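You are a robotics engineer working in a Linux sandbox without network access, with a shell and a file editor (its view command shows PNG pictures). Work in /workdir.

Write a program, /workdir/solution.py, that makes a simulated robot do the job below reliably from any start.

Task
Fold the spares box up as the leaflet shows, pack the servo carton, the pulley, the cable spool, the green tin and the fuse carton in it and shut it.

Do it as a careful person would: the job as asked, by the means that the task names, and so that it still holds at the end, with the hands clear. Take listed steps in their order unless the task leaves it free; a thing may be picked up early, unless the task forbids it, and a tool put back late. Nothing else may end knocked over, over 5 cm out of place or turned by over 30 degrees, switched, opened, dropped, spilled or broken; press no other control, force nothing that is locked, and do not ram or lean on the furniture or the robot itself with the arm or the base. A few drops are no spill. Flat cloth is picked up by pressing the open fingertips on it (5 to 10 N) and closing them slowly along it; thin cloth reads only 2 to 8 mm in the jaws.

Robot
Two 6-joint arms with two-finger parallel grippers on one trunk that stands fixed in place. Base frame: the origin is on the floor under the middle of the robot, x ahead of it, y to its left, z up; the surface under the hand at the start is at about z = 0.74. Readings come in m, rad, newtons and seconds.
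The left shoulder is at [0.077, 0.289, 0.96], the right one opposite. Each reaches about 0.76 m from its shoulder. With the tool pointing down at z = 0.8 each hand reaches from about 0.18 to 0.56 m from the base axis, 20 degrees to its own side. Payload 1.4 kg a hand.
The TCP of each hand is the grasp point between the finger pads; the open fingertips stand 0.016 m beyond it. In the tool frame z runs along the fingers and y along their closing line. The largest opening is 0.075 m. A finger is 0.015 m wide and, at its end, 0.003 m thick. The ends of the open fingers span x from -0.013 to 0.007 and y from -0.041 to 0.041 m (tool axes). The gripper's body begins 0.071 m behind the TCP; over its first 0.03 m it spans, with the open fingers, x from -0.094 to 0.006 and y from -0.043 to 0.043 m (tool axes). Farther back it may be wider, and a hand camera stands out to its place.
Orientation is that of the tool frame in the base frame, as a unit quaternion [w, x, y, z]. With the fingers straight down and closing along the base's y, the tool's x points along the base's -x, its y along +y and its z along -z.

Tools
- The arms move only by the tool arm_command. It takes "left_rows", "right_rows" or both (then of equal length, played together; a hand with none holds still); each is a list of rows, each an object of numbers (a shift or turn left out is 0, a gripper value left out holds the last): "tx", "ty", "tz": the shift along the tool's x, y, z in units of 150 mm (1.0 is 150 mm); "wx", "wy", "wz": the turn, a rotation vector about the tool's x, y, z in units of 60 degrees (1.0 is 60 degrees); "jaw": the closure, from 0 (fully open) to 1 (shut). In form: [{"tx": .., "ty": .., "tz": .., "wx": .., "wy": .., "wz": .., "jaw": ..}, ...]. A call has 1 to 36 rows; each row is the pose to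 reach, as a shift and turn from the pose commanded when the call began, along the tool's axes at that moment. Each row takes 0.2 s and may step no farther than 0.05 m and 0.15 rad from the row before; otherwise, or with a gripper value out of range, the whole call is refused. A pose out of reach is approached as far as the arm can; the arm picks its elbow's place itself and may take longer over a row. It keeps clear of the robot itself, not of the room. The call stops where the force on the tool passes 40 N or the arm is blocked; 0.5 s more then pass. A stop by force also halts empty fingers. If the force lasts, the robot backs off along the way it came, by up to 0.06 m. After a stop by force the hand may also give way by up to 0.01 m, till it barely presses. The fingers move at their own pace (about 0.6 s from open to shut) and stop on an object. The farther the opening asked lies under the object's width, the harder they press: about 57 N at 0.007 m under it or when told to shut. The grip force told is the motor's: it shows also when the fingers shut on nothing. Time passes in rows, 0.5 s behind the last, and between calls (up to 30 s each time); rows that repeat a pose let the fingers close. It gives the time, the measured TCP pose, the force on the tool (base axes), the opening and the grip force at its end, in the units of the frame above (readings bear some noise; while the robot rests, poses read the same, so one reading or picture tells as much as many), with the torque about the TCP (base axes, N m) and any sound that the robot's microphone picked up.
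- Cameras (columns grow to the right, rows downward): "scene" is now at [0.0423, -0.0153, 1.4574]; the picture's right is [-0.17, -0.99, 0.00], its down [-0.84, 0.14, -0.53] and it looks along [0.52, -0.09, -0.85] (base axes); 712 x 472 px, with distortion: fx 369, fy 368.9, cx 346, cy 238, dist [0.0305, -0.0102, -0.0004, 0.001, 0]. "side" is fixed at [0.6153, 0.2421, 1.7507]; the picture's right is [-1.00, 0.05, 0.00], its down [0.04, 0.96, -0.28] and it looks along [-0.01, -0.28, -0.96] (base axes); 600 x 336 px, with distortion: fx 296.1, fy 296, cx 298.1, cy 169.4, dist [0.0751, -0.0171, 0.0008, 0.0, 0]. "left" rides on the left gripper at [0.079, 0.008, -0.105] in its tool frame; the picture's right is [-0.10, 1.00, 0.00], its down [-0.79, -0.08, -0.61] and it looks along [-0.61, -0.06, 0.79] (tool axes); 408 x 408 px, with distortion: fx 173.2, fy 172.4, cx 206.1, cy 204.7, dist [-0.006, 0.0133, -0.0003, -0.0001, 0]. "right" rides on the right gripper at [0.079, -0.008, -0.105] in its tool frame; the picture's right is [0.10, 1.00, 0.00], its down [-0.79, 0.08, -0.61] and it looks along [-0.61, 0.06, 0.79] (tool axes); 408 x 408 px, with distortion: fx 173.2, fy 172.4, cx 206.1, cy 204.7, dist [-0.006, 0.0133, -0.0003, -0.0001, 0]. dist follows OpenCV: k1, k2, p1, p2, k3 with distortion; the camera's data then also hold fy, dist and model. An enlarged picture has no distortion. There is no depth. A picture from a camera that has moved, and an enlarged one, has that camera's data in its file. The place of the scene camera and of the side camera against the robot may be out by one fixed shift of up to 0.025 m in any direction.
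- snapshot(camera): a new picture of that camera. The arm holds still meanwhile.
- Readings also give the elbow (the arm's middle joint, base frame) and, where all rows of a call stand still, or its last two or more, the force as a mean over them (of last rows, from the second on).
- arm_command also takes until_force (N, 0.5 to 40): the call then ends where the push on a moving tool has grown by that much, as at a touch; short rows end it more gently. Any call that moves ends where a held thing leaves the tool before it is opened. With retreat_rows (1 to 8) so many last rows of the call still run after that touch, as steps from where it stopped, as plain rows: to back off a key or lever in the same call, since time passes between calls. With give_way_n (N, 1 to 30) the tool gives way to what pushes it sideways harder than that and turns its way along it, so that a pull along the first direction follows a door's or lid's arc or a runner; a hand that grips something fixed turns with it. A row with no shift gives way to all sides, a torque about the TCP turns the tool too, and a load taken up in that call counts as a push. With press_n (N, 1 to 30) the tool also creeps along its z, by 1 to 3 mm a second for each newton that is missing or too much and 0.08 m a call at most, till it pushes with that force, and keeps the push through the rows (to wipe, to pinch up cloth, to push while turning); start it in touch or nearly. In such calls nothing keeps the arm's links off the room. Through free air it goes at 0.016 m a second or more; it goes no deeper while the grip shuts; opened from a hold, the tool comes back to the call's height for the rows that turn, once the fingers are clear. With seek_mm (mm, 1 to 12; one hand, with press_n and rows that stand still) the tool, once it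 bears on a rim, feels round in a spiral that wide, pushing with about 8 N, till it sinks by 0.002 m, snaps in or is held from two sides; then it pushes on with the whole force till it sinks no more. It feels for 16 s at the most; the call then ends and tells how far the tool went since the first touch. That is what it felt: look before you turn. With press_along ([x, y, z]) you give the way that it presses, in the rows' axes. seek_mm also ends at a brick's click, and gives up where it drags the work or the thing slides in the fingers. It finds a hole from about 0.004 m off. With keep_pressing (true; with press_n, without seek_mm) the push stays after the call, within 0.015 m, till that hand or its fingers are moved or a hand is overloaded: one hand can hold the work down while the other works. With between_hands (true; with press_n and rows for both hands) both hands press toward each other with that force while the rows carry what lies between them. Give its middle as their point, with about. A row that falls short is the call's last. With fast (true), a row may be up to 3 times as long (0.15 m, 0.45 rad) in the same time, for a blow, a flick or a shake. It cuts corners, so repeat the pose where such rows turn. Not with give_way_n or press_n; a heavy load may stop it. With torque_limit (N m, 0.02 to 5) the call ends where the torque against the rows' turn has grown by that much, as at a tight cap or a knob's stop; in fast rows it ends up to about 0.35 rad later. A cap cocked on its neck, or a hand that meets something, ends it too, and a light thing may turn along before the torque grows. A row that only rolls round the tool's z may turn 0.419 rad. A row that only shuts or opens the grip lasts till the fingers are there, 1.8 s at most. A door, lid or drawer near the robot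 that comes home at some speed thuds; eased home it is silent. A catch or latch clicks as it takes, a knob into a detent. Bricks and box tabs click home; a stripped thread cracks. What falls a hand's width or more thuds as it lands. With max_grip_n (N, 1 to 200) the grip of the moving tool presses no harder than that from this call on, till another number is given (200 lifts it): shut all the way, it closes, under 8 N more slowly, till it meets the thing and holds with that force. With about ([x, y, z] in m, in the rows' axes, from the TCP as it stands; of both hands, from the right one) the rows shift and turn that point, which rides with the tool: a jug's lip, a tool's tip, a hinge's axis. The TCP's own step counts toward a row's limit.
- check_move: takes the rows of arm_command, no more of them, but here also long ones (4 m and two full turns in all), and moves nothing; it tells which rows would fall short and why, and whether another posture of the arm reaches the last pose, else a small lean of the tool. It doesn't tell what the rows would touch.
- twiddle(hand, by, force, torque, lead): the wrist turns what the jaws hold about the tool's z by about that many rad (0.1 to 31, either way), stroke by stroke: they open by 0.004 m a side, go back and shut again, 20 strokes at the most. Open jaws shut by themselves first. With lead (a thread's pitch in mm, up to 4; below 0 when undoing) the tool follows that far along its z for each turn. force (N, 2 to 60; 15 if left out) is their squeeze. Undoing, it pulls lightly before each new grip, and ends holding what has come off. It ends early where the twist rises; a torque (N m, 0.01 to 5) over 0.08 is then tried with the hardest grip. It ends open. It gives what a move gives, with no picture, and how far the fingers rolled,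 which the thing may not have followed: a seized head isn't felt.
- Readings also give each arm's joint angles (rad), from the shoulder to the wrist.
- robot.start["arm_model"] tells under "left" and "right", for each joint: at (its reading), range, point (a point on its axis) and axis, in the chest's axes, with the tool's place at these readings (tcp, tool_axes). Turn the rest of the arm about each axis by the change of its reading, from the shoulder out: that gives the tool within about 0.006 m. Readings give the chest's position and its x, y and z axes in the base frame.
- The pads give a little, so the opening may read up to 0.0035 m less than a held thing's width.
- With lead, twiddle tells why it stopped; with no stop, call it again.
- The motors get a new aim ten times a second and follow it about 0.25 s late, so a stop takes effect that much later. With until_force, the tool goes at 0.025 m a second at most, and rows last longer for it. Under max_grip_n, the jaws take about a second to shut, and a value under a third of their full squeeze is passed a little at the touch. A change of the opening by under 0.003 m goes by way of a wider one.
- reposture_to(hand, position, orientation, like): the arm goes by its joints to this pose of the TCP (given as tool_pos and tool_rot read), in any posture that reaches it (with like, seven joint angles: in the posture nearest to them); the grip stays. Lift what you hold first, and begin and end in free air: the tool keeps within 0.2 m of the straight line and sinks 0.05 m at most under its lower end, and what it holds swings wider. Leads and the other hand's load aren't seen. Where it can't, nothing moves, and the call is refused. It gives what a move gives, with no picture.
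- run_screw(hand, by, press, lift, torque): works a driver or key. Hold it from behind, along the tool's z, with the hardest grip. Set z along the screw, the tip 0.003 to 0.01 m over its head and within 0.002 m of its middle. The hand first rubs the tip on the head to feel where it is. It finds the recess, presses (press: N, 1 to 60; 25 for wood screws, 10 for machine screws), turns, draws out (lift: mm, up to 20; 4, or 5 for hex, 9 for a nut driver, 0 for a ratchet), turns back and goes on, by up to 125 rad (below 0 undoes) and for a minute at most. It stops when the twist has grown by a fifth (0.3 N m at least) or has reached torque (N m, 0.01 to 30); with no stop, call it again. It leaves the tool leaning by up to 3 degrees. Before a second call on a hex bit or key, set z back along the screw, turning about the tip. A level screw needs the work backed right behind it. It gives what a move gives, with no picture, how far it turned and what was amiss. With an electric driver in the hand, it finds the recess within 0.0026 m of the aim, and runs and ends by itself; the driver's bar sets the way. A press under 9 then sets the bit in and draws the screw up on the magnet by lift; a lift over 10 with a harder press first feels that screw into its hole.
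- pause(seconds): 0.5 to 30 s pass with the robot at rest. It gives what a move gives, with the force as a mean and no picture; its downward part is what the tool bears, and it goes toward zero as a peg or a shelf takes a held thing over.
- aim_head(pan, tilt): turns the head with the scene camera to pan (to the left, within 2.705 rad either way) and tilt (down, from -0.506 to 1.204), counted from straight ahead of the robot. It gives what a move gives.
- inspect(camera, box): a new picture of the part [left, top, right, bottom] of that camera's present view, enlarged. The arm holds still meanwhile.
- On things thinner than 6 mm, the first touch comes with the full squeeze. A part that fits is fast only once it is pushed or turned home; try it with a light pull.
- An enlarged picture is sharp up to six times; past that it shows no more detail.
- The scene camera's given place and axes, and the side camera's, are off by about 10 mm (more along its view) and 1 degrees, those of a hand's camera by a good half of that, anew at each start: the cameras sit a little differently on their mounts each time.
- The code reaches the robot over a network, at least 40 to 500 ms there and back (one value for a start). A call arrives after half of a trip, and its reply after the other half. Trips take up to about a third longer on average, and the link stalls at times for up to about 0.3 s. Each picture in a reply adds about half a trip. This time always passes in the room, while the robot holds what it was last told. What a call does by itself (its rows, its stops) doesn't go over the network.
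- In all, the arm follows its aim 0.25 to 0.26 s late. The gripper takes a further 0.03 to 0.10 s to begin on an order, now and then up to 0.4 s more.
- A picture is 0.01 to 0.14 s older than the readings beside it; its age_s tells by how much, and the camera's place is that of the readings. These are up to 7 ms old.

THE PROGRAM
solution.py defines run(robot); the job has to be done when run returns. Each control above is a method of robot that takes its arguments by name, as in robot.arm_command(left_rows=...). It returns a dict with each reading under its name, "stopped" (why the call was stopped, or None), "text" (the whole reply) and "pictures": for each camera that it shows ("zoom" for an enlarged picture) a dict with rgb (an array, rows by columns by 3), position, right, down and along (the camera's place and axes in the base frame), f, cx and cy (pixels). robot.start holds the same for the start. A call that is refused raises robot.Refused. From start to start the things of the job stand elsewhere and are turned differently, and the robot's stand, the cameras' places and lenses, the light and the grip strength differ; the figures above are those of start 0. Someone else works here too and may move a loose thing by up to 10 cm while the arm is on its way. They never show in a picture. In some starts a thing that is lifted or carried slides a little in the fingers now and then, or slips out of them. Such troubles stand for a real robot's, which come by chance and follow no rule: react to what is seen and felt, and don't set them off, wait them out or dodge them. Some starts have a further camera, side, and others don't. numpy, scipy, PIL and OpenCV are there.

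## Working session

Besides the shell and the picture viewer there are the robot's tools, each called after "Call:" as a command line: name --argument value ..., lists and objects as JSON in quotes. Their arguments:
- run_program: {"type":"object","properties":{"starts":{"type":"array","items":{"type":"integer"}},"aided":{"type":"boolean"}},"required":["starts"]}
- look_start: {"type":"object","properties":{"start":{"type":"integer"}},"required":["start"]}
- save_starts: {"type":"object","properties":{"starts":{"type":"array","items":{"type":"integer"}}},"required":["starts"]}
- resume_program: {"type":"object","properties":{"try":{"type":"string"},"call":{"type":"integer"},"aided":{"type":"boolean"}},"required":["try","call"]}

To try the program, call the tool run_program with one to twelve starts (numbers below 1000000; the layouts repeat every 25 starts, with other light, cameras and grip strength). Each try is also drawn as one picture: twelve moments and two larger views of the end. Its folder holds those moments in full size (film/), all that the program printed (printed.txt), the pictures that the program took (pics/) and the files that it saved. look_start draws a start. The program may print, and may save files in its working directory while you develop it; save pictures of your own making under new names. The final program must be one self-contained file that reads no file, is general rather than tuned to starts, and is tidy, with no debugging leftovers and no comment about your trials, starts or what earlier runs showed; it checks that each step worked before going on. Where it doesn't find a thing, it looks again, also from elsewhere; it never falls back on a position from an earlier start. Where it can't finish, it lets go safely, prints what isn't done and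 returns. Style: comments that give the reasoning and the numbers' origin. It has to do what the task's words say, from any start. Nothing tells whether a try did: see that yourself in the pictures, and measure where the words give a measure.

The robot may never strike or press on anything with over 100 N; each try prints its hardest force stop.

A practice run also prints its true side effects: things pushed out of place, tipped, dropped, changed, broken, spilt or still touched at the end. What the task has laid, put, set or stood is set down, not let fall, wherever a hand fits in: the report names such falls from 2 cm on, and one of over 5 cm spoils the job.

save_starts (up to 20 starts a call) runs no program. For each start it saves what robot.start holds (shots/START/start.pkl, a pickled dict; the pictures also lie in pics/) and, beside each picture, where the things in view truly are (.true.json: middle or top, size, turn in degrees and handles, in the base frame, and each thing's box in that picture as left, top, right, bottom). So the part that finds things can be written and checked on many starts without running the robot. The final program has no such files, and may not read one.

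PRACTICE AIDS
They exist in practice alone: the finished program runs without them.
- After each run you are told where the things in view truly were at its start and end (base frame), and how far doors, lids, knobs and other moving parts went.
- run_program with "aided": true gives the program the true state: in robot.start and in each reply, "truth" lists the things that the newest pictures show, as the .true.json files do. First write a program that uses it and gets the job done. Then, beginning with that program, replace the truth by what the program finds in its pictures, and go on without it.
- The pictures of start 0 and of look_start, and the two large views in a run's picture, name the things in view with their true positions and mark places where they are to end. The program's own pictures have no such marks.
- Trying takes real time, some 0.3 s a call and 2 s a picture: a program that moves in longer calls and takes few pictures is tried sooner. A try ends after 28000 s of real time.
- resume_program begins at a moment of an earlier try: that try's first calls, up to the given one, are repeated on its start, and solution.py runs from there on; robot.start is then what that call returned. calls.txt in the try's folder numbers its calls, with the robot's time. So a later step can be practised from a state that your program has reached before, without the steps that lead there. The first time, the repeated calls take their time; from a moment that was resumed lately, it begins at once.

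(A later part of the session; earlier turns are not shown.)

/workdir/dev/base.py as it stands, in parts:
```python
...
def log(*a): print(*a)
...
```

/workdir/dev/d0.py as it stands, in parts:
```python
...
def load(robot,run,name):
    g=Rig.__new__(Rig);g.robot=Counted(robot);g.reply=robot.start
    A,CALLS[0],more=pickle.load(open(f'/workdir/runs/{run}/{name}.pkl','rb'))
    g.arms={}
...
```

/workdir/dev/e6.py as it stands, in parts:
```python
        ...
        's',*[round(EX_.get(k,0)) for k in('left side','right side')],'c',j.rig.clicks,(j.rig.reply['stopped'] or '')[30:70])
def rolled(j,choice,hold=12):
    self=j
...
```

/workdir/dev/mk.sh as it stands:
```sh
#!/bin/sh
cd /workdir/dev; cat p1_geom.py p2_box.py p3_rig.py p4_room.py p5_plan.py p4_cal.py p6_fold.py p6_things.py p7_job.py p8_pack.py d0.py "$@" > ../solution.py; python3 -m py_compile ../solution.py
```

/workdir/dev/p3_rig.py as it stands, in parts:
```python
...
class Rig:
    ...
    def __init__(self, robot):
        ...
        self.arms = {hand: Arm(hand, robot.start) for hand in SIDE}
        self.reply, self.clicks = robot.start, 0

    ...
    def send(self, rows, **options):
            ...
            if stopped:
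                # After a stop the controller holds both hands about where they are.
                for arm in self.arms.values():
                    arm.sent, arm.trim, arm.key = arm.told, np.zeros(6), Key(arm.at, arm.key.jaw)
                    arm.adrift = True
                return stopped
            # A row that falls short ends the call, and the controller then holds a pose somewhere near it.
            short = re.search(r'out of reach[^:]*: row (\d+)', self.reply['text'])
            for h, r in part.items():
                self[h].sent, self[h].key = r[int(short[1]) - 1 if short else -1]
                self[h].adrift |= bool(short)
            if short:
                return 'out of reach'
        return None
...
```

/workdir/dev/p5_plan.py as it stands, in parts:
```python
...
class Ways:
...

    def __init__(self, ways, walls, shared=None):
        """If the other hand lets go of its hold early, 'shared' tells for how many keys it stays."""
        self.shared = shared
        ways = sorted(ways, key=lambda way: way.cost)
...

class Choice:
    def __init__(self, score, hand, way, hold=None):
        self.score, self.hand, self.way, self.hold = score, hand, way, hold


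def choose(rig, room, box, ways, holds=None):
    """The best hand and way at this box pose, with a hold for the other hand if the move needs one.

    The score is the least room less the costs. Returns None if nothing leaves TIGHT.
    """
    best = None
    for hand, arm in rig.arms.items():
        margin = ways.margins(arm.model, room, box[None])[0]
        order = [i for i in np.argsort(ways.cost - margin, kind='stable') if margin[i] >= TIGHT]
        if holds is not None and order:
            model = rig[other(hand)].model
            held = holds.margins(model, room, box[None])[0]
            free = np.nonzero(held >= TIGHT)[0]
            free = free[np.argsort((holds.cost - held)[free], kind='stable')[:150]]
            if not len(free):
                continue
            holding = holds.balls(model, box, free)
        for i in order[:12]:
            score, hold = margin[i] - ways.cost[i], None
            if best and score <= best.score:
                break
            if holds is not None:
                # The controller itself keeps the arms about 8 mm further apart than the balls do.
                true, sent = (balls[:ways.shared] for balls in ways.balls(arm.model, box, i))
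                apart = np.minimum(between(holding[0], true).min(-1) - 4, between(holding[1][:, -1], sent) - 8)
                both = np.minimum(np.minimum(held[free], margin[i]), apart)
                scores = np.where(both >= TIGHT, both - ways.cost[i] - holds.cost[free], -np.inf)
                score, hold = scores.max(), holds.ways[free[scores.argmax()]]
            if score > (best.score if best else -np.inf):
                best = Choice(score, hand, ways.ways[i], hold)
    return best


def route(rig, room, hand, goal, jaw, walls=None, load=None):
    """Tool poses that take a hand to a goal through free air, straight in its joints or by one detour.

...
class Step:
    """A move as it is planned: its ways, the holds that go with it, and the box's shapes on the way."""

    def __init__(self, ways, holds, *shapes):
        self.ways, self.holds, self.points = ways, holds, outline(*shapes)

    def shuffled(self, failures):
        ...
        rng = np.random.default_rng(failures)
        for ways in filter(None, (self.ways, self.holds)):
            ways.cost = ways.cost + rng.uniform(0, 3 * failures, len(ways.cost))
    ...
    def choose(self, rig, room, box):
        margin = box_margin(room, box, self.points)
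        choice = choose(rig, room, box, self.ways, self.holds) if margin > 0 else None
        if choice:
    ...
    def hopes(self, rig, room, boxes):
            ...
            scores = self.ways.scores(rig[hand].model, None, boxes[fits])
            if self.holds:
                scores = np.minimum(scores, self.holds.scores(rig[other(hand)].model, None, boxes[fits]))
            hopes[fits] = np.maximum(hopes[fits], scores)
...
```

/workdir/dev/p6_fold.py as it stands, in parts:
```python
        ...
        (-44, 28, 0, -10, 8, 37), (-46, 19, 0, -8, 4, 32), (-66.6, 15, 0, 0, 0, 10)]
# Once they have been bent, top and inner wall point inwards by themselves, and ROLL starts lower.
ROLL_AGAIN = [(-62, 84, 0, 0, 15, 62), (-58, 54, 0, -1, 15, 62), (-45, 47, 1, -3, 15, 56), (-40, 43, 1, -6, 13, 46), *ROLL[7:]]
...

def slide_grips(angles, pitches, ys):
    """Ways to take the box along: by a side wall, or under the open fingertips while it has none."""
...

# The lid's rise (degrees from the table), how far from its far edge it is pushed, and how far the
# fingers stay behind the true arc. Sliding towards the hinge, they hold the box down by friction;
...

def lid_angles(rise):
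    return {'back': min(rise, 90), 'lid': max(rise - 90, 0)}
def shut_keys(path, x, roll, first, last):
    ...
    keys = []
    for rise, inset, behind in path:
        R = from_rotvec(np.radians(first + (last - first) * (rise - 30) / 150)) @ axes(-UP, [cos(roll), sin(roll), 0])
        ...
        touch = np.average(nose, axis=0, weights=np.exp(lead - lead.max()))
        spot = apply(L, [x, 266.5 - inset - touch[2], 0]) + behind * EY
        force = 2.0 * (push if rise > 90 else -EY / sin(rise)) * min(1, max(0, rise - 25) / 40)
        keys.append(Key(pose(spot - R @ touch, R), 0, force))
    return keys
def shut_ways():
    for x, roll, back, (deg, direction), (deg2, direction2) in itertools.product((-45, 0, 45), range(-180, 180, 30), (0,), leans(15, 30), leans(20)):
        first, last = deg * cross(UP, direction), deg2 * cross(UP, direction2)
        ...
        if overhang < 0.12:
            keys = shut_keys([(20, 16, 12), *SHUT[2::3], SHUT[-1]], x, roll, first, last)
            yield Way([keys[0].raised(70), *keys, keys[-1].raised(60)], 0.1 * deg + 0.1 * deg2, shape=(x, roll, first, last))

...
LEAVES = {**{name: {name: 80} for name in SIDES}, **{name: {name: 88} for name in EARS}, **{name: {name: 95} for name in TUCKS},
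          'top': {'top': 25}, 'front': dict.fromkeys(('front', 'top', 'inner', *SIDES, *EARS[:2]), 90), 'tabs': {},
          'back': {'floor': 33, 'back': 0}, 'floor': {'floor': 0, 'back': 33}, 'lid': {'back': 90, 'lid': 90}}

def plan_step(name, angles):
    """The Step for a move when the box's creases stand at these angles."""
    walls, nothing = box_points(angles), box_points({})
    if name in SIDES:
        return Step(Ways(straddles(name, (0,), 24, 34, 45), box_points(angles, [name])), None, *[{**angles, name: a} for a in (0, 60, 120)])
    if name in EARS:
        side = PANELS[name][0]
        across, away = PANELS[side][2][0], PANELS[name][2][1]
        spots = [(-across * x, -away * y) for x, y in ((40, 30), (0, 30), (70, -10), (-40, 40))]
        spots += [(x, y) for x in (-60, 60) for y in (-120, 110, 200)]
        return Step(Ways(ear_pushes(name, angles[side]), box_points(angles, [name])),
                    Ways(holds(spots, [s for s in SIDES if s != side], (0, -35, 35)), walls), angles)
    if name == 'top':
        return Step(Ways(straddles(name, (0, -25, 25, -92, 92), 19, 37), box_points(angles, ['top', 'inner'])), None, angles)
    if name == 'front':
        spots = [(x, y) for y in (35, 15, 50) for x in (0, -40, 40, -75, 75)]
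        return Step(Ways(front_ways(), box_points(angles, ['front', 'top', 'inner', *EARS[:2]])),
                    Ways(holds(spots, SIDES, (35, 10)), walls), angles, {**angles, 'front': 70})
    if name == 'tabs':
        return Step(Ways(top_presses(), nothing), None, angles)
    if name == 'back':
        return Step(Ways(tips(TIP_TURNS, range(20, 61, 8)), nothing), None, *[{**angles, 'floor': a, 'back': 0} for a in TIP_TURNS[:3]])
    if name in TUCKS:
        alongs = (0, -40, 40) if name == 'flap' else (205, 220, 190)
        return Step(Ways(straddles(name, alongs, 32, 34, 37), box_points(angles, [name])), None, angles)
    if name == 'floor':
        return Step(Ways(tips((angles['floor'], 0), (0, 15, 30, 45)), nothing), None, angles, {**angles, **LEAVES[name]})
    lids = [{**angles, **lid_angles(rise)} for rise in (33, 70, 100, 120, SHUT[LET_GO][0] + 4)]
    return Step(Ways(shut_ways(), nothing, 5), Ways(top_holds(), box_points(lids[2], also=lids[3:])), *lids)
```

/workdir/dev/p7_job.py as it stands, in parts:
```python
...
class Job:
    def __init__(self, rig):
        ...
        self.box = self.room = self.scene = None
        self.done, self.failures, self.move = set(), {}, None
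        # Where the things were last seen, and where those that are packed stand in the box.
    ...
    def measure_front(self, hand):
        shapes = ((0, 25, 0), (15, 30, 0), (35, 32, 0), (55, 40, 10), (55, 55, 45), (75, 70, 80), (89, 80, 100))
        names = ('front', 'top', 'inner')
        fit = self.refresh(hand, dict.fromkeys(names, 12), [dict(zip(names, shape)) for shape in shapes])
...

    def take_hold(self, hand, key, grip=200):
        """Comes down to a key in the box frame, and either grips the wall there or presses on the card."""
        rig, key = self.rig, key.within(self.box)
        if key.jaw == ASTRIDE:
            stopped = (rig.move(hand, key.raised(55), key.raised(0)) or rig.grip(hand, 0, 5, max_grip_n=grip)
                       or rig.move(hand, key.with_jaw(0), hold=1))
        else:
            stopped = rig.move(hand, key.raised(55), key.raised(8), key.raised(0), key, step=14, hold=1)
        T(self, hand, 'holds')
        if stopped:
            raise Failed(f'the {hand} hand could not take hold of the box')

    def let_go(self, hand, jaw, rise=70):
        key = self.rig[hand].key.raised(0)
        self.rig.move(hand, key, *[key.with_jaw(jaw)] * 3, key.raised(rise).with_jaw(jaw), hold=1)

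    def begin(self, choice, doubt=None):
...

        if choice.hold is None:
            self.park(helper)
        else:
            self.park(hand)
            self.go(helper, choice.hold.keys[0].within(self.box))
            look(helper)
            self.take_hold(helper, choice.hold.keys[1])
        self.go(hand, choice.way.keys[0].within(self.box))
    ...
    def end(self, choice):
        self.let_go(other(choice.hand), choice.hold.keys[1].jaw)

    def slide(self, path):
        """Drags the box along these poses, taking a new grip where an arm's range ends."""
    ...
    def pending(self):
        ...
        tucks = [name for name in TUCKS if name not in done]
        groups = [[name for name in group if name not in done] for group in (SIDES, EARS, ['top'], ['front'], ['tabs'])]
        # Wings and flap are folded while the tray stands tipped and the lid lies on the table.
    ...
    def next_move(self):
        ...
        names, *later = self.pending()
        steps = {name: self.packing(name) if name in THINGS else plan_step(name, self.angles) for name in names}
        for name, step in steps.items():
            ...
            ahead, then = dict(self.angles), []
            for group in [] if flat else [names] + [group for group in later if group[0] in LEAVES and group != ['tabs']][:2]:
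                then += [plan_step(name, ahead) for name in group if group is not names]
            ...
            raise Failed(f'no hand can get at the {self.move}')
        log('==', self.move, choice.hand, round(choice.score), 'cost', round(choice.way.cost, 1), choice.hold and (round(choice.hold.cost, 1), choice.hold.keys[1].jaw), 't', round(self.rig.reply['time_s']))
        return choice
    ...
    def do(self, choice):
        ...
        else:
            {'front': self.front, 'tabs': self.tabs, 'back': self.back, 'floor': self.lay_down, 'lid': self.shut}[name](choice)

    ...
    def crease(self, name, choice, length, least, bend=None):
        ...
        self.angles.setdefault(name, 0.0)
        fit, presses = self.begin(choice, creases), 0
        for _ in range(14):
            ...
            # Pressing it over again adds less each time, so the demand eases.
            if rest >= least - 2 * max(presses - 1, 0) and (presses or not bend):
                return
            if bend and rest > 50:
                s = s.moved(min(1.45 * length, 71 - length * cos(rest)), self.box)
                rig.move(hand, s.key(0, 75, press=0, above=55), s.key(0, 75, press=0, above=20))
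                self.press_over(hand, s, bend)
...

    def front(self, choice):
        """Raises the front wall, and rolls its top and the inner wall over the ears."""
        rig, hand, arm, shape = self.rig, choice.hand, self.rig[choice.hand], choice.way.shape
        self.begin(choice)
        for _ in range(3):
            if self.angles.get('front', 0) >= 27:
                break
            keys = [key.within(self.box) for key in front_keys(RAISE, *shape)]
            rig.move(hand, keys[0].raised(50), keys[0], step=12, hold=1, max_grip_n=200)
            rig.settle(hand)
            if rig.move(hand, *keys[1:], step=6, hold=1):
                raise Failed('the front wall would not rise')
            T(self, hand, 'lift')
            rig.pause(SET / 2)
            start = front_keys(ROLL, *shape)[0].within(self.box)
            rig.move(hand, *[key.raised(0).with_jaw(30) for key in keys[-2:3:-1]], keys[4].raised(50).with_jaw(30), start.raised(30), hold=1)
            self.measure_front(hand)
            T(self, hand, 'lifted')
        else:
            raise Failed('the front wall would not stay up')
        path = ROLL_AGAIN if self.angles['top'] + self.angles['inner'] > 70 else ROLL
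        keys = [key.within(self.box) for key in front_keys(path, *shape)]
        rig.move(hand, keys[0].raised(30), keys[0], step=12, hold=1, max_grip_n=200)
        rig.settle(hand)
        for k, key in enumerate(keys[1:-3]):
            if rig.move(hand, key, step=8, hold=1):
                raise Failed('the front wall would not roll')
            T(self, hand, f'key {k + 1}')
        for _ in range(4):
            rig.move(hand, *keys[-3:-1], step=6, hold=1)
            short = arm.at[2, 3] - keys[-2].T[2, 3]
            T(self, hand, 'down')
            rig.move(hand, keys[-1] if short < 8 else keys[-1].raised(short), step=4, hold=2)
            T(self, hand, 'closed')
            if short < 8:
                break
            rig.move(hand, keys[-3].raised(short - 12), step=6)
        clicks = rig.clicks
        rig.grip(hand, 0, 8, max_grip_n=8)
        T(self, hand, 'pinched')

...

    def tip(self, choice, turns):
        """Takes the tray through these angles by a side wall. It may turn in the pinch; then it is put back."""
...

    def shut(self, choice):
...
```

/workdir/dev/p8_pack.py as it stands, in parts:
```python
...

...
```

```bash
cd /workdir/dev; cp p5_plan.py p6_fold.py p7_job.py p3_rig.py old/ ; python3 - <<'E'
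from ed import *
# ---- planner: several tasks for the helper
sub('p5_plan.py','''    def __init__(self, ways, walls, shared=None):
        """If the other hand lets go of its hold early, 'shared' tells for how many keys it stays."""
        self.shared = shared''','''    def __init__(self, ways, walls, during=slice(None)):
        """For a helping hand, 'during' tells at which of the working hand's keys it is there."""
        self.during = during''')
between('p5_plan.py','class Choice:','def route(','''class Choice:
    def __init__(self, score, hand, way, helps=()):
        self.score, self.hand, self.way, self.helps = score, hand, way, helps


def choose(rig, room, box, ways, helps=()):
    """The best hand and way at this box pose, with a way for each thing that the other hand has to do meanwhile.

    The score is the least room less the costs. Returns None if nothing leaves TIGHT.
    """
    best = None
    for hand, arm in rig.arms.items():
        margin, model, offers = ways.margins(arm.model, room, box[None])[0], rig[other(hand)].model, []
        order = [i for i in np.argsort(ways.cost - margin, kind='stable') if margin[i] >= TIGHT]
        for task in helps if order else ():
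            left = task.margins(model, room, box[None])[0]
            free = np.nonzero(left >= TIGHT)[0]
            free = free[np.argsort((task.cost - left)[free], kind='stable')]
            # The cheapest ways are much alike, so some of the rest go with them.
            free = np.r_[free[:90], free[90::1 + len(free) // 90]]
            if not len(free):
                order = []
                break
            offers.append((task.only(free), left[free], task.balls(model, box, free)))
        for i in order[:12]:
            score, picked = margin[i] - ways.cost[i], []
            if best and score <= best.score:
                break
            for task, left, balls in offers:
                # The controller itself keeps the arms about 8 mm further apart than the balls do.
                true, sent = (own[task.during] for own in ways.balls(arm.model, box, i))
                apart = np.minimum(between(balls[0], true).min(-1) - 4, between(balls[1][:, -1], sent) - 8)
                both = np.minimum(np.minimum(left, margin[i]), apart)
                scores = np.where(both >= TIGHT, both - ways.cost[i] - task.cost, -np.inf)
                score, picked = min(score, scores.max()), picked + [task.ways[scores.argmax()]]
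            if score > (best.score if best else -np.inf):
                best = Choice(score, hand, ways.ways[i], picked)
    return best


''')
sub('p5_plan.py','''its ways, the holds that go with it, and the box's shapes on the way."""

    def __init__(self, ways, holds, *shapes):
        self.ways, self.holds, self.points = ways, holds, outline(*shapes)''','''its ways, those of the helping hand, and the box's shapes on the way."""

    def __init__(self, ways, *shapes, helps=()):
        self.ways, self.helps, self.points = ways, helps, outline(*shapes)''')
sub('p5_plan.py','filter(None, (self.ways, self.holds))','(self.ways, *self.helps)')
sub('p5_plan.py','self.ways, self.holds) if margin','self.ways, self.helps) if margin')
sub('p5_plan.py','''            if self.holds:
                scores = np.minimum(scores, self.holds.scores(''','''            for task in self.helps:
                scores = np.minimum(scores, task.scores(''')
sub('p8_pack.py',', None, self.angles)',', self.angles)')

# ---- ways
between('p6_fold.py','# Once they have been bent, top','def slide_grips(','''# ROLL_AGAIN is for a wall that has sprung open again, whose top and inner wall already point inwards.
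# The outer tip stands it upright and keeps it so, while the inner tip comes down on the inner wall.
ROLL_AGAIN = [(-44, 58, 0, 0, 20, 75), (-7, 58, 4, 0, 20, 75), (-41, 59, 4, 0, 23, 40), (-42, 46, 4, -3, 18, 38),
              (-45, 36, 3, -7, 12, 34), (-44, 28, 2, -9, 8, 35), *ROLL[-2:]]


def front_keys(path, x, flip, pitch):
    keys = []
    for y, z, fy, fz, lean, jaw in path:
        R = rot(EX, lean) @ rot(EY, pitch) @ axes(-UP, [flip, 0, 0])
        tip, inward = np.array([x, y, z + 5 * abs(sin(pitch))]), R[:, 1] * np.sign(R[1, 1])
        keys.append(Key(pose(tip + inward * (jaw / 2 if path is RAISE else -jaw / 2 - 1.5), R), jaw, [0, fy, fz], at=tip))
    return keys


def roll_path(angles):
    return ROLL_AGAIN if angles.get('top', 0) + angles.get('inner', 0) > 80 else ROLL


def front_ways(angles):
    for shape in itertools.product((0, -35, 35, -65, 65), (1, -1), (0, -10, 10, -20, 20)):
        up, over = front_keys(RAISE, *shape), front_keys(roll_path(angles), *shape)
        keys = [over[0].raised(40), over[0], over[len(over) // 2 - 1], over[-1].raised(70), over[-1]]
        yield Way([up[0].raised(60), up[0], up[-1]] * (angles.get('front', 0) < 27) + keys, 0.03 * abs(shape[0]) + 0.3 * abs(shape[2]), shape=shape)


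def tips_down(degrees, directions):
    """Turns of a leaning hand, each with the shut fingers' points about their lowest one."""
    for deg, direction, roll in itertools.product(degrees, directions, range(0, 360, 30)):
        R = leant(direction, deg) @ axes(-UP, [cos(roll), sin(roll), 0])
        nose = NOSE @ R.T
        lowest = np.average(nose[:8], axis=0, weights=np.exp(-2 * nose[:8, 2]))
        yield deg, R, lowest, nose - lowest


def top_presses():
    """Shut fingers on the wall top, which drives the inner wall's tabs into their slots."""
    for (deg, R, lowest, nose), x in itertools.product(tips_down((15, 30, 42), COMPASS), (-90, -45, 45, 90)):
        key = Key(pose([x, -73.5, 48] - lowest, R), 0, -15 * UP)
        # The fingers' 10 mm long ends are surest to meet the 9 mm wide top if they lie across it.
        yield Way([key.raised(45), key], 0.08 * deg + 0.3 * (10 - np.ptp(nose[nose[:, 2] < 2, 1])))


def shoehorns():
    """Shut fingers that hold the box down by the wall top and lean out of the lid's way.

    The flap swings on a wider arc than the inner wall leaves room for. So the fingers' ends reach in
    over that wall's face (at y = -68.2), and the flap slides down their side into the box.
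    """
    for (deg, R, lowest, nose), x in itertools.product(tips_down((18, 26, 35, 45), COMPASS[4:] + COMPASS[:1]), (-70, -35, 0, 35, 70)):
        reach = nose[:8, 1].max()
        if reach > 5 and nose[16:, 1].max() < reach:
            key = Key(pose([x, -69.5 - reach / 2, 48] - lowest, R), 0, [0, 2, -13])
            yield Way([key.raised(50), key], 0.04 * deg + 0.5 * (10 - reach))


''')
between('p6_fold.py',"# The lid's rise (degrees",'def lid_angles','''# The lid's rise (degrees from the table), how far from its far edge it is pushed, and how hard.
SHUT = [(30, 16, 0.3), (45, 16, 1), (60, 16, 2), (75, 16, 2), (90, 16, 2), (103, 18, 2), (115, 20, 2),
        (128, 25, 2), (140, 30, 2), (152, 35, 3), (162, 38, 4), (171, 38, 4), (180, 38, 4)]


''')
sub('p6_fold.py','for rise, inset, behind in path:','for rise, inset, force in path:')
sub('p6_fold.py',''' + behind * EY
        force = 2.0 * (push if rise > 90 else -EY / sin(rise)) * min(1, max(0, rise - 25) / 40)
        keys.append(Key(pose(spot - R @ touch, R), 0, force))''','''
        keys.append(Key(pose(spot - R @ touch, R), 0, force * (push if rise > 90 else -EY / sin(rise))))''')
sub('p6_fold.py','''    for x, roll, back, (deg, direction), (deg2, direction2) in itertools.product((-45, 0, 45), range(-180, 180, 30), (0,), leans(15, 30), leans(20)):''',
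'''    for x, roll, (deg, direction), (deg2, direction2) in itertools.product((-70, 0, 70), range(-180, 180, 30), leans(15, 30), leans(22)):''')
sub('p6_fold.py',"keys = shut_keys([(20, 16, 12), *SHUT[2::3], SHUT[-1]], x, roll, first, last)","keys = shut_keys([(25, 4, 0), *SHUT[2::3], SHUT[-1]], x, roll, first, last)")
s=open('p6_fold.py').read();s=s[:s.index('def plan_step')]+'''def plan_step(name, angles):
    """The Step for a move when the box's creases stand at these angles."""
    walls, nothing = box_points(angles), box_points({})
    if name in SIDES:
        return Step(Ways(straddles(name, (0,), 24, 34, 45), box_points(angles, [name])), *[{**angles, name: a} for a in (0, 60, 120)])
    if name in EARS:
        side = PANELS[name][0]
        across, away = PANELS[side][2][0], PANELS[name][2][1]
        spots = [(-across * x, -away * y) for x, y in ((40, 30), (0, 30), (70, -10), (-40, 40))]
        spots += [(x, y) for x in (-60, 60) for y in (-120, 110, 200)]
        return Step(Ways(ear_pushes(name, angles[side]), box_points(angles, [name])), angles,
                    helps=[Ways(holds(spots, [s for s in SIDES if s != side], (0, -35, 35)), walls)])
    if name == 'top':
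        return Step(Ways(straddles(name, (0, -25, 25, -92, 92), 19, 37), box_points(angles, ['top', 'inner'])), angles)
    if name == 'front':
        spots = [(x, y) for y in (35, 15, 50) for x in (0, -40, 40, -75, 75)]
        return Step(Ways(front_ways(angles), box_points(angles, ['front', 'top', 'inner', *EARS[:2]])), angles, {**angles, 'front': 70},
                    helps=[Ways(holds(spots, SIDES, (35, 10)), walls), Ways(top_presses(), box_points({**angles, **LEAVES[name]}), slice(-1, None))])
    if name == 'back':
        return Step(Ways(tips(TIP_TURNS, range(20, 61, 8)), nothing), *[{**angles, 'floor': a, 'back': 0} for a in TIP_TURNS[:3]])
    if name in TUCKS:
        alongs = (0, -40, 40) if name == 'flap' else (205, 220, 190)
        return Step(Ways(straddles(name, alongs, 32, 34, 37), box_points(angles, [name])), angles)
    if name == 'floor':
        return Step(Ways(tips((angles['floor'], 0), (0, 15, 30, 45)), nothing), angles, {**angles, **LEAVES[name]})
    lids = [{**angles, **lid_angles(rise)} for rise in (33, 70, 100, 120, 135, 150, 165)]
    guided = [{**lid, 'flap': 104} for lid in lids[-2:]]
    return Step(Ways(shut_ways(), nothing), *lids, helps=[Ways(shoehorns(), box_points(lids[2], also=lids[3:5] + guided), slice(6))])
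'''
s=s.replace(" 90), 'tabs': {},"," 90),")
open('p6_fold.py','w').write(s)
E
cat t23.py base.py
```

```text
exec(open('/workdir/dev/base.py').read())
j,g=state(56,17,'ph7')
print({k:round(v) for k,v in j.angles.items()},j.box[:2,3],yaw_of(j.box))
j.done=set(SIDES+EARS+TUCKS+('top','front','tabs','back','floor'));j.failures={}
t=time.time()
st=plan_step('lid',j.angles);print(len(st.ways.ways),len(st.holds.ways),time.time()-t)
c=st.choose(g,j.room,j.box);print(c and c.score,time.time()-t)
sl=Slides(g,j.room,j.box,j.angles,slide_grips(j.angles,(0,-30,30),(0,)));print(time.time()-t)
path,score=best_place(g,j.room,sl,[st],[],0.004);print(score,time.time()-t)
if path is not None:
    c=st.choose(g,j.room,path[-1]);print(c.hand,c.way.shape,c.hold.keys[1].T[:3,3],c.hold.cost)
for f in('p1_geom','p2_box','p3_rig','p4_room','p5_plan','p4_cal','p6_fold','p6_things','p7_job+p8_pack','d0','e3'):exec(compile(''.join(open('/workdir/dev/'+n+'.py').read() for n in f.split('+')),f,'exec'))
import json,time,sys
def log(*a): print(*a)
def things(s,cam='scene'): return {t['name']:t for t in json.load(open(f'/workdir/shots/{s}/pics/000_{cam}.true.json'))['things']}
def start(s): return pickle.load(open(f'/workdir/shots/{s}/start.pkl','rb'))
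def survey(s):
    d=sorted(glob.glob(f'/workdir/runs/05[23]_start{s}/cal.pkl'))
    if not d: return None
    A,_,m=pickle.load(open(d[-1],'rb'))
    g=Rig.__new__(Rig);g.arms={}
    for h,(dd,mo,x) in A.items():
        a=g.arms[h]=Arm.__new__(Arm);a.__dict__.update(dd);a.model=ArmModel(h,mo);a.model.x=x;k=dd['key'];a.key=Key(k[0],k[1],k[2][:3],k[2][3:])
    ps=[]
    for p in m['pics']: q=Picture.__new__(Picture);q.__dict__.update(p);ps.append(q)
    m['pics']=ps;m['dir']=os.path.dirname(d[-1])
    return g,m
def room_of(s,m):
    f=f'/tmp/room{s}.pkl'
    if not os.path.exists(f): pickle.dump({k:v for k,v in Room(m['pics'],m['cam'],m['B']).__dict__.items() if k not in('field','blocks')},open(f,'wb'))
    return load_room(pickle.load(open(f,'rb')))
def draw(room,B=None,angles={}):
    h=room.height;im=np.zeros(h.shape+(3,),'u1');im[room.support>0]=(200,120,60);im[np.min([b.distance(at_height(CELLS)) for b in room.blocks]+[h*0+9],axis=0)<0]=(0,200,0);im[h>=60]=(0,0,160);im[h>=150]=(0,0,255);im[h>=999]=(255,255,255)
    if B is not None: im[shadow(pose([0,0,1e6]),B,angles)>0]=(80,160,220)
    im[CELLS[...,0]<165]//=2
    return np.ascontiguousarray(im[::-1,::-1])
def sheet(ims,cols,name='a.png'):
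    while len(ims)%cols: ims.append(ims[0]*0)
    cv2.imwrite('/workdir/dev/'+name,np.vstack([np.hstack(ims[i:i+cols]) for i in range(0,len(ims),cols)]))
def state(run,s,name):
    class R: start={};Refused=Exception
    j,g=job(R,run,s,name);return j,g
```

```bash
cd /workdir/dev; python3 - <<'E'
from ed import *
sub('p6_fold.py','''-EY / sin(rise))))
    return keys''','''-EY / sin(rise))))
    return [Key(pose(14 * EY) @ keys[0].T, 0), *keys]''')
sub('p6_fold.py',"keys = shut_keys([(25, 4, 0), *SHUT[2::3], SHUT[-1]], x, roll, first, last)","keys = shut_keys([(20, 16, 0), *SHUT[2::3], SHUT[-1]], x, roll, first, last)")
sub('p6_fold.py',"yield Way([keys[0].raised(70), *keys, keys[-1].raised(60)], 0.1 * deg + 0.1 * deg2,","yield Way([keys[0].raised(70), keys[0], *keys[2:], keys[-1].raised(60)], 0.1 * deg + 0.1 * deg2,")

# ---- rig: a stop for a lost hold means nothing while folding
sub('p3_rig.py',"self.reply, self.clicks = robot.start, 0","self.reply, self.clicks, self.carrying = robot.start, 0, False")
sub('p3_rig.py','''                # After a stop the controller holds both hands about where they are.
                for arm in self.arms.values():
                    arm.sent, arm.trim, arm.key = arm.told, np.zeros(6), Key(arm.at, arm.key.jaw)
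                    arm.adrift = True
                return stopped''','''                # After a stop the controller holds both hands about where they are.
                idle = {h: [arm.key] for h, arm in self.arms.items() if h not in rows and arm.key.load.any()}
                for arm in self.arms.values():
                    arm.sent, arm.trim, arm.key = arm.told, np.zeros(6), Key(arm.at, arm.key.jaw)
                    arm.adrift = True
                # Card that gives way in the fingers is reported as a lost thing; the move then just goes on.
                lost = re.search(r'row (\\d+).*left the tool', stopped)
                if not lost or self.carrying or (idle and self.play(idle, hold=1)):
                    return stopped
                for h, r in part.items():
                    self[h].key.jaw = r[int(lost[1]) - 1][1].jaw
                return self.play({h: [key for _, key in r[i + int(lost[1]) - 1:]] for h, r in rows.items()}, **options)''')
sub('d0.py',"g.reply=robot.start\n    A,","g.reply=robot.start;g.carrying=False\n    A,")

f='p7_job.py'
sub(f,"self.done, self.failures, self.move = set(), {}, None","self.done, self.failures, self.move, self.rolled = set(), {}, None, False")
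sub(f,'''        shapes = ((0, 25, 0), (15, 30, 0), (35, 32, 0), (55, 40, 10), (55, 55, 45), (75, 70, 80), (89, 80, 100))
''','''        shapes = ((0, 25, 0), (15, 28, 0), (38, 28, 0)) + ((52, 45, 8), (52, 52, 45), (52, 48, 63), (89, 76, 104)) * self.rolled
''')
between(f,'    def take_hold(','    def let_go(','''    def take_hold(self, hand, key, grip=200):
        """Comes down to a key in the box frame, and either grips the wall there or presses on the card."""
        rig, key = self.rig, key.within(self.box)
        rig.move(hand, key.raised(40), key.raised(8), key.raised(0), step=14)
        if key.jaw == ASTRIDE:
            rig.grip(hand, 0, 5, max_grip_n=grip)
        # In some postures the joints' friction reads as 20 N and trips the force stop; a lighter press has to do then.
        for part in (1, 0.75, 0.55):
            stopped = rig.move(hand, Key(key.T, 0 if key.jaw == ASTRIDE else key.jaw, key.load[:3] * part), step=14, hold=1)
            T(self, hand, 'holds')
            if not stopped:
                return
        raise Failed(f'the {hand} hand could not take hold of the box')

''')
sub(f,'''        if choice.hold is None:
            self.park(helper)
        else:
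            self.park(hand)
            self.go(helper, choice.hold.keys[0].within(self.box))
            look(helper)
            self.take_hold(helper, choice.hold.keys[1])''','''        if choice.helps:
            self.park(hand)
            self.go(helper, choice.helps[0].keys[0].within(self.box))
            look(helper)
            self.take_hold(helper, choice.helps[0].keys[1])
        else:
            self.park(helper)''')
sub(f,"choice.hold.keys[1].jaw)\n\n    def slide","choice.helps[0].keys[1].jaw)\n\n    def slide")
sub(f,"(SIDES, EARS, ['top'], ['front'], ['tabs'])","(SIDES, EARS, ['top'], ['front'])")
sub(f," if group[0] in LEAVES and group != ['tabs']][:2]"," if group[0] in LEAVES][:2]")
sub(f,"choice.hold and (round(choice.hold.cost, 1), choice.hold.keys[1].jaw)","[(round(w.cost, 1), w.keys[1].jaw) for w in choice.helps]")
sub(f,"'front': self.front, 'tabs': self.tabs, ","'front': self.front, ")
sub(f,'''        fit, presses = self.begin(choice, creases), 0''','''        fit, presses, best = self.begin(choice, creases), 0, 0''')
between(f,'    def front(self, choice):','    def tip(self','''    def front(self, choice):
        """Raises the front wall, rolls its top and the inner wall over the ears, and gets the tabs into their slots."""
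        self.begin(choice)
        for _ in range(3):
            if self.angles.get('front', 0) < 27:
                self.raise_front(choice.hand, choice.way.shape)
        if self.angles['front'] < 27:
            raise Failed('the front wall would not stay up')
        clicks = self.rig.clicks
        self.roll_front(choice.hand, choice.way.shape)
        locked = self.lock_front(choice, clicks + 2)
        if not locked:
            raise Failed('the tabs did not click home')
        self.angles.update(LEAVES['front'])

    def raise_front(self, hand, shape):
        rig, keys = self.rig, [key.within(self.box) for key in front_keys(RAISE, *shape)]
        rig.move(hand, keys[0].raised(50), keys[0], step=12, hold=1, max_grip_n=200)
        rig.settle(hand)
        if rig.move(hand, *keys[1:], step=6, hold=1):
            raise Failed('the front wall would not rise')
        T(self, hand, 'lift')
        rig.pause(SET / 2)
        start = front_keys(ROLL, *shape)[0].within(self.box)
        rig.move(hand, *[key.raised(0).with_jaw(30) for key in keys[-2:3:-1]], keys[4].raised(50).with_jaw(30), start.raised(40), hold=1)
        self.measure_front(hand)
        T(self, hand, 'lifted')

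    def astride(self, shape, z, opening, press=0.0):
        return front_keys([(-71 + opening / 2, z, 0, -press, 0, opening)], *shape)[0].within(self.box)

    def roll_front(self, hand, shape):
        """Ends with the doubled wall between the fingers, near its foot."""
        rig, arm = self.rig, self.rig[hand]
        keys = [key.within(self.box) for key in front_keys(roll_path(self.angles), *shape)]
        rig.move(hand, keys[0].raised(40), keys[0], step=12, hold=1, max_grip_n=200)
        rig.settle(hand)
        self.rolled = True
        for k, key in enumerate(keys[1:-3]):
            if rig.move(hand, key, step=8, hold=1):
                raise Failed('the front wall would not roll')
            tab(self, hand, f'key {k + 1}')
        for _ in range(5):
            rig.move(hand, *keys[-3:-1], step=6, hold=1)
            height = arm.at[2, 3] - TABLE_Z
            tab(self, hand, 'down')
            # High up, a squeeze bends the inner wall down, so that the hand gets lower next time. Low down,
            # the tabs scrape over the floor, and they jam there unless the hand rises as it closes.
            rig.move(hand, self.astride(shape, min(height - 4, 38) if height > 25 else max(height + 8, 15), 10), step=3, hold=2)
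            tab(self, hand, 'closed')
            if height <= 25 and arm.width < 15:
                return
            rig.move(hand, keys[-3].raised(height - 31), step=6)
        raise Failed('the inner wall would not go down')

    def lock_front(self, choice, clicks):
        """Squeezes the doubled wall till both tabs have clicked, if need be with the other hand pressing on its top."""
        rig, hand, helper, shape = self.rig, choice.hand, other(choice.hand), choice.way.shape

        def squeeze(*forces):
            for force in forces:
                if rig.clicks >= clicks:
                    return
                rig.move(hand, self.astride(shape, 13, 10, 5).with_jaw(0 if force else 13), step=3, hold=6, max_grip_n=force or 200)
                tab(self, hand, f'SQUEEZE {force}')

        squeeze(*((0, 14, 24, 36, 200, 14) if VARIANT() % 2 else (0, 14)))
        self.end(choice)
        if rig.clicks < clicks:
            self.box = pose(self.box[:3, 1] * (self.box[:3, 1] @ (rig[hand].at - rig[hand].key.T)[:3, 3])) @ self.box
            above, key = (key.within(self.box) for key in choice.helps[1].keys)
            self.go(helper, above)
            rig.move(helper, key.raised(12), hold=1)
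            rig.settle(helper)
            rig.move(helper, key.raised(2), *[key.raised(0).towards(key, part) for part in (0.3, 0.6, 1)], step=4, hold=4)
            tab(self, helper, 'PRESSED')
            squeeze(24, 36, 200, 14, 0, 24, 200, 0)
            rig.move(helper, key.raised(0), above, hold=1)
        for jaw in (13, ASTRIDE):
            rig.grip(hand, jaw, 2, max_grip_n=200)
        rig.move(hand, rig[hand].key.raised(70), hold=1)
        tab(self, hand, 'left')
        return rig.clicks >= clicks

''')
s=open(f).read();s=s[:s.index('    def shut(self')]+'''    def lower(self, hand, key):
        """Pushes down to a key, harder and harder. Tells whether the hand got there."""
        for more in (0, 2.5, 5, 8):
            stopped = self.rig.move(hand, Key(key.T, 0, key.load[:3] - more * UP), step=6, hold=2)
            watch(self, hand)
            T(self, hand, f'lower {more}')
            if stopped or (self.rig[hand].at - key.T)[2, 3] < 4:
                return not stopped
        return False

    def shut(self, choice):
        rig, hand, helper = self.rig, choice.hand, other(choice.hand)
        log('shut', choice.way.shape, ints(choice.helps[0].keys[1].T[:3, 3]), ints(10 * choice.helps[0].keys[1].T[:3, 0]), ints(10 * choice.helps[0].keys[1].T[:3, 2]), {k: round(v) for k, v in self.angles.items() if v != 90})
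        self.angles.setdefault('lid', 0.0)
        self.begin(choice, {'back': 8, 'lid': 8})
        T(self, helper, 'helper')
        keys = [key.within(self.box) for key in shut_keys([(min(self.angles['back'], 33), 16, 0), *SHUT], *choice.way.shape)]
        rig.move(hand, keys[0].raised(0), hold=1)
        rig.settle(hand, 2.5)
        self.angles.update(back=53, lid=53)
        rig.move(hand, *keys[1:9], step=10, hold=1)
        watch(self, hand)
        T(self, hand, 'rise 115')
        for key in keys[9:-1]:
            if not self.lower(hand, key):
                raise Failed('the lid jammed')
        T(self, helper, 'helper')
        hold = rig[helper].key.raised(0)
        rig.move(helper, hold, Key(hold.T @ pose([0, 0, -25]), 0), Key(pose(40 * UP) @ hold.T @ pose([0, 0, -25]), 0), step=8, hold=1)
        watch(self, hand)
        T(self, hand, 'alone')
        self.lower(hand, keys[-1])
        self.angles.update(LEAVES['lid'])
        self.park(helper)
        for f in (8, 14):
            rig.move(hand, Key(keys[-1].T, 0, -f * UP), hold=2)
            watch(self, hand)
            T(self, hand, f'press {f}')
        rig.pause(SET)
        for up in (0, 8, 20, 70):
            rig.move(hand, keys[-1].raised(up), step=8, hold=1)
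            watch(self, hand)
            T(self, hand, f'up {up}')
        self.angles.update(back=53, lid=53)
        rig.move(hand, keys[-1].raised(150), hold=1)
        for _ in range(2):
            rig.pause(8)
            watch(self, hand)
            T(self, hand, 'left')
        if LAST.get('lid', 0) + LAST.get('back wall', 0) < 172:
            raise Failed('the lid sprang open')
'''
open(f,'w').write(s)
sub(f,'''            if rest >= least - 2 * max(presses - 1, 0) and (presses or not bend):
                return''','''            if rest >= least - 2 * max(presses - 1, 0) and (presses or not bend):
                return
            if presses > 2 and rest < best + 1.5:
                break
            best = max(best, rest)''')
E
cat > t23.py <<'E'
exec(open('/workdir/dev/base.py').read())
for run,s,ph,name in((59,12,'floor','lid'),(59,0,'floor','lid'),(59,0,'top','front'),(59,21,'top','front'),(59,16,'top','front')):
    j,g=state(run,s,ph);j.failures={}
    if name=='lid': j.angles.update({k:92 for k in TUCKS})
    t=time.time()
    st=plan_step(name,j.angles);print(s,name,len(st.ways.ways),[len(h.ways) for h in st.helps],round(time.time()-t,1))
    c=st.choose(g,j.room,j.box);print(c and c.score,round(time.time()-t,1))
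    sl=Slides(g,j.room,j.box,j.angles,slide_grips(j.angles,(0,-30,30),(0,)))
    path,score=best_place(g,j.room,sl,[st],[],0.004);print(score,round(time.time()-t,1))
    if path is not None:
        c=st.choose(g,j.room,path[-1]);print(c.hand,c.way.shape,[(w.keys[1].T[:3,3],10*w.keys[1].T[:3,0],10*w.keys[1].T[:3,2],round(w.cost,1)) for w in c.helps])
E
python3 t23.py
```

```text
12 lid 1269 [385] 7.6
12.59780777289443 7.7
place (440 -140 140) (22) evals 12 cost 175
[21.5] 22.9
right (-70, -30, array([-10.6,  10.6,   0. ]), array([0., 0., 0.])) [(array([ 67.7, -69.9,  51.1]), array([0.9, 9.1, 4.1]), array([-4.1,  4.1, -8.2]), np.float64(2.0))]
0 lid 1269 [385] 9.2
None 9.4
place (360 -140 -40) (21) evals 16 cost 294
[21.1] 27.1
left (-70, -90, array([0., 0., 0.]), array([-22.,   0.,   0.])) [(array([ 70. , -69.6,  51.2]), array([-5. ,  7.1,  5. ]), array([ 0. ,  5.7, -8.2]), np.float64(1.7))]
0 front 50 [1508, 1142] 0.7
None 0.8
place (360 -100 -160) (16) evals 169 cost 707
[15.6] 74.3
left (-65, 1, 0) [(array([ 0. , 35. ,  4.5]), array([ 6.1, -7.7, -2. ]), array([-3.1,  0. , -9.5]), 0.9), (array([ 90. , -77.7,  51.8]), array([ 5. , -6.4,  5.8]), array([-0. , -6.7, -7.4]), np.float64(0.9))]
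21 front 50 [1483, 1142] 0.8
None 0.9
place (360 -140 -140) (17) evals 35 cost 813
[17.4] 25.1
left (-65, 1, -10) [(array([40., 35.,  3.]), array([ 7.1, -7.1,  0. ]), array([  0.,   0., -10.]), 0.6), (array([ 90. , -77.7,  51.8]), array([ 5. , -6.4,  5.8]), array([-0. , -6.7, -7.4]), np.float64(0.9))]
16 front 50 [1521, 1142] 1.0
10.094750112895692 1.6
place (440 20 -40) (21) evals 61 cost 254
[20.9] 45.4
right (65, -1, 0) [(array([-75. ,  35. ,   4.5]), array([-6.7, -6.7, -3.1]), array([ 2.2,  2.2, -9.5]), 1.8), (array([-89.3, -77.3,  49.8]), array([-5.2, -8.4,  1.3]), array([ 3.5, -3.5, -8.7]), np.float64(2.2))]
```

```bash
cd /workdir/dev; python3 - <<'E'
s=open('e6.py').read()
open('d0.py','a').write('\n'+s[:s.index('def rolled')]+'''
VAR=[]
def VARIANT():
    if not VAR:
        f='/workdir/dev/counter.txt'
        VAR.append(len(open(f).read()));open(f,'a').write('x');log('== VARIANT',VAR[0])
    return VAR[0]
def watch(j,h):
    look(j.rig,'scene',apply(j.box,[0,20,60]),260)
    t=truth_of(j.rig.reply)
    if 'lid' not in t or 'back wall' not in t: peek(j.rig,h)
''')
E
: > counter.txt
cat > e2.py <<'E'
@guarded
def run(robot):
    j=Job(Rig(Counted(robot)))
    j.look_round();keep('cal',j)
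    j.done|={*THINGS,'things','tray'};j.failures['lid']=2
    Step.shuffled=(lambda f: lambda s,n: f(s,0 if n==2 and j.pending()[0]==['lid'] else n))(Step.shuffled)
    j.work()
    log('DONE')
E
./mk.sh e3.py e2.py; grep -n "choice.hold\|\.holds\|LET_GO" ../solution.py
```

```text
(no output)
```

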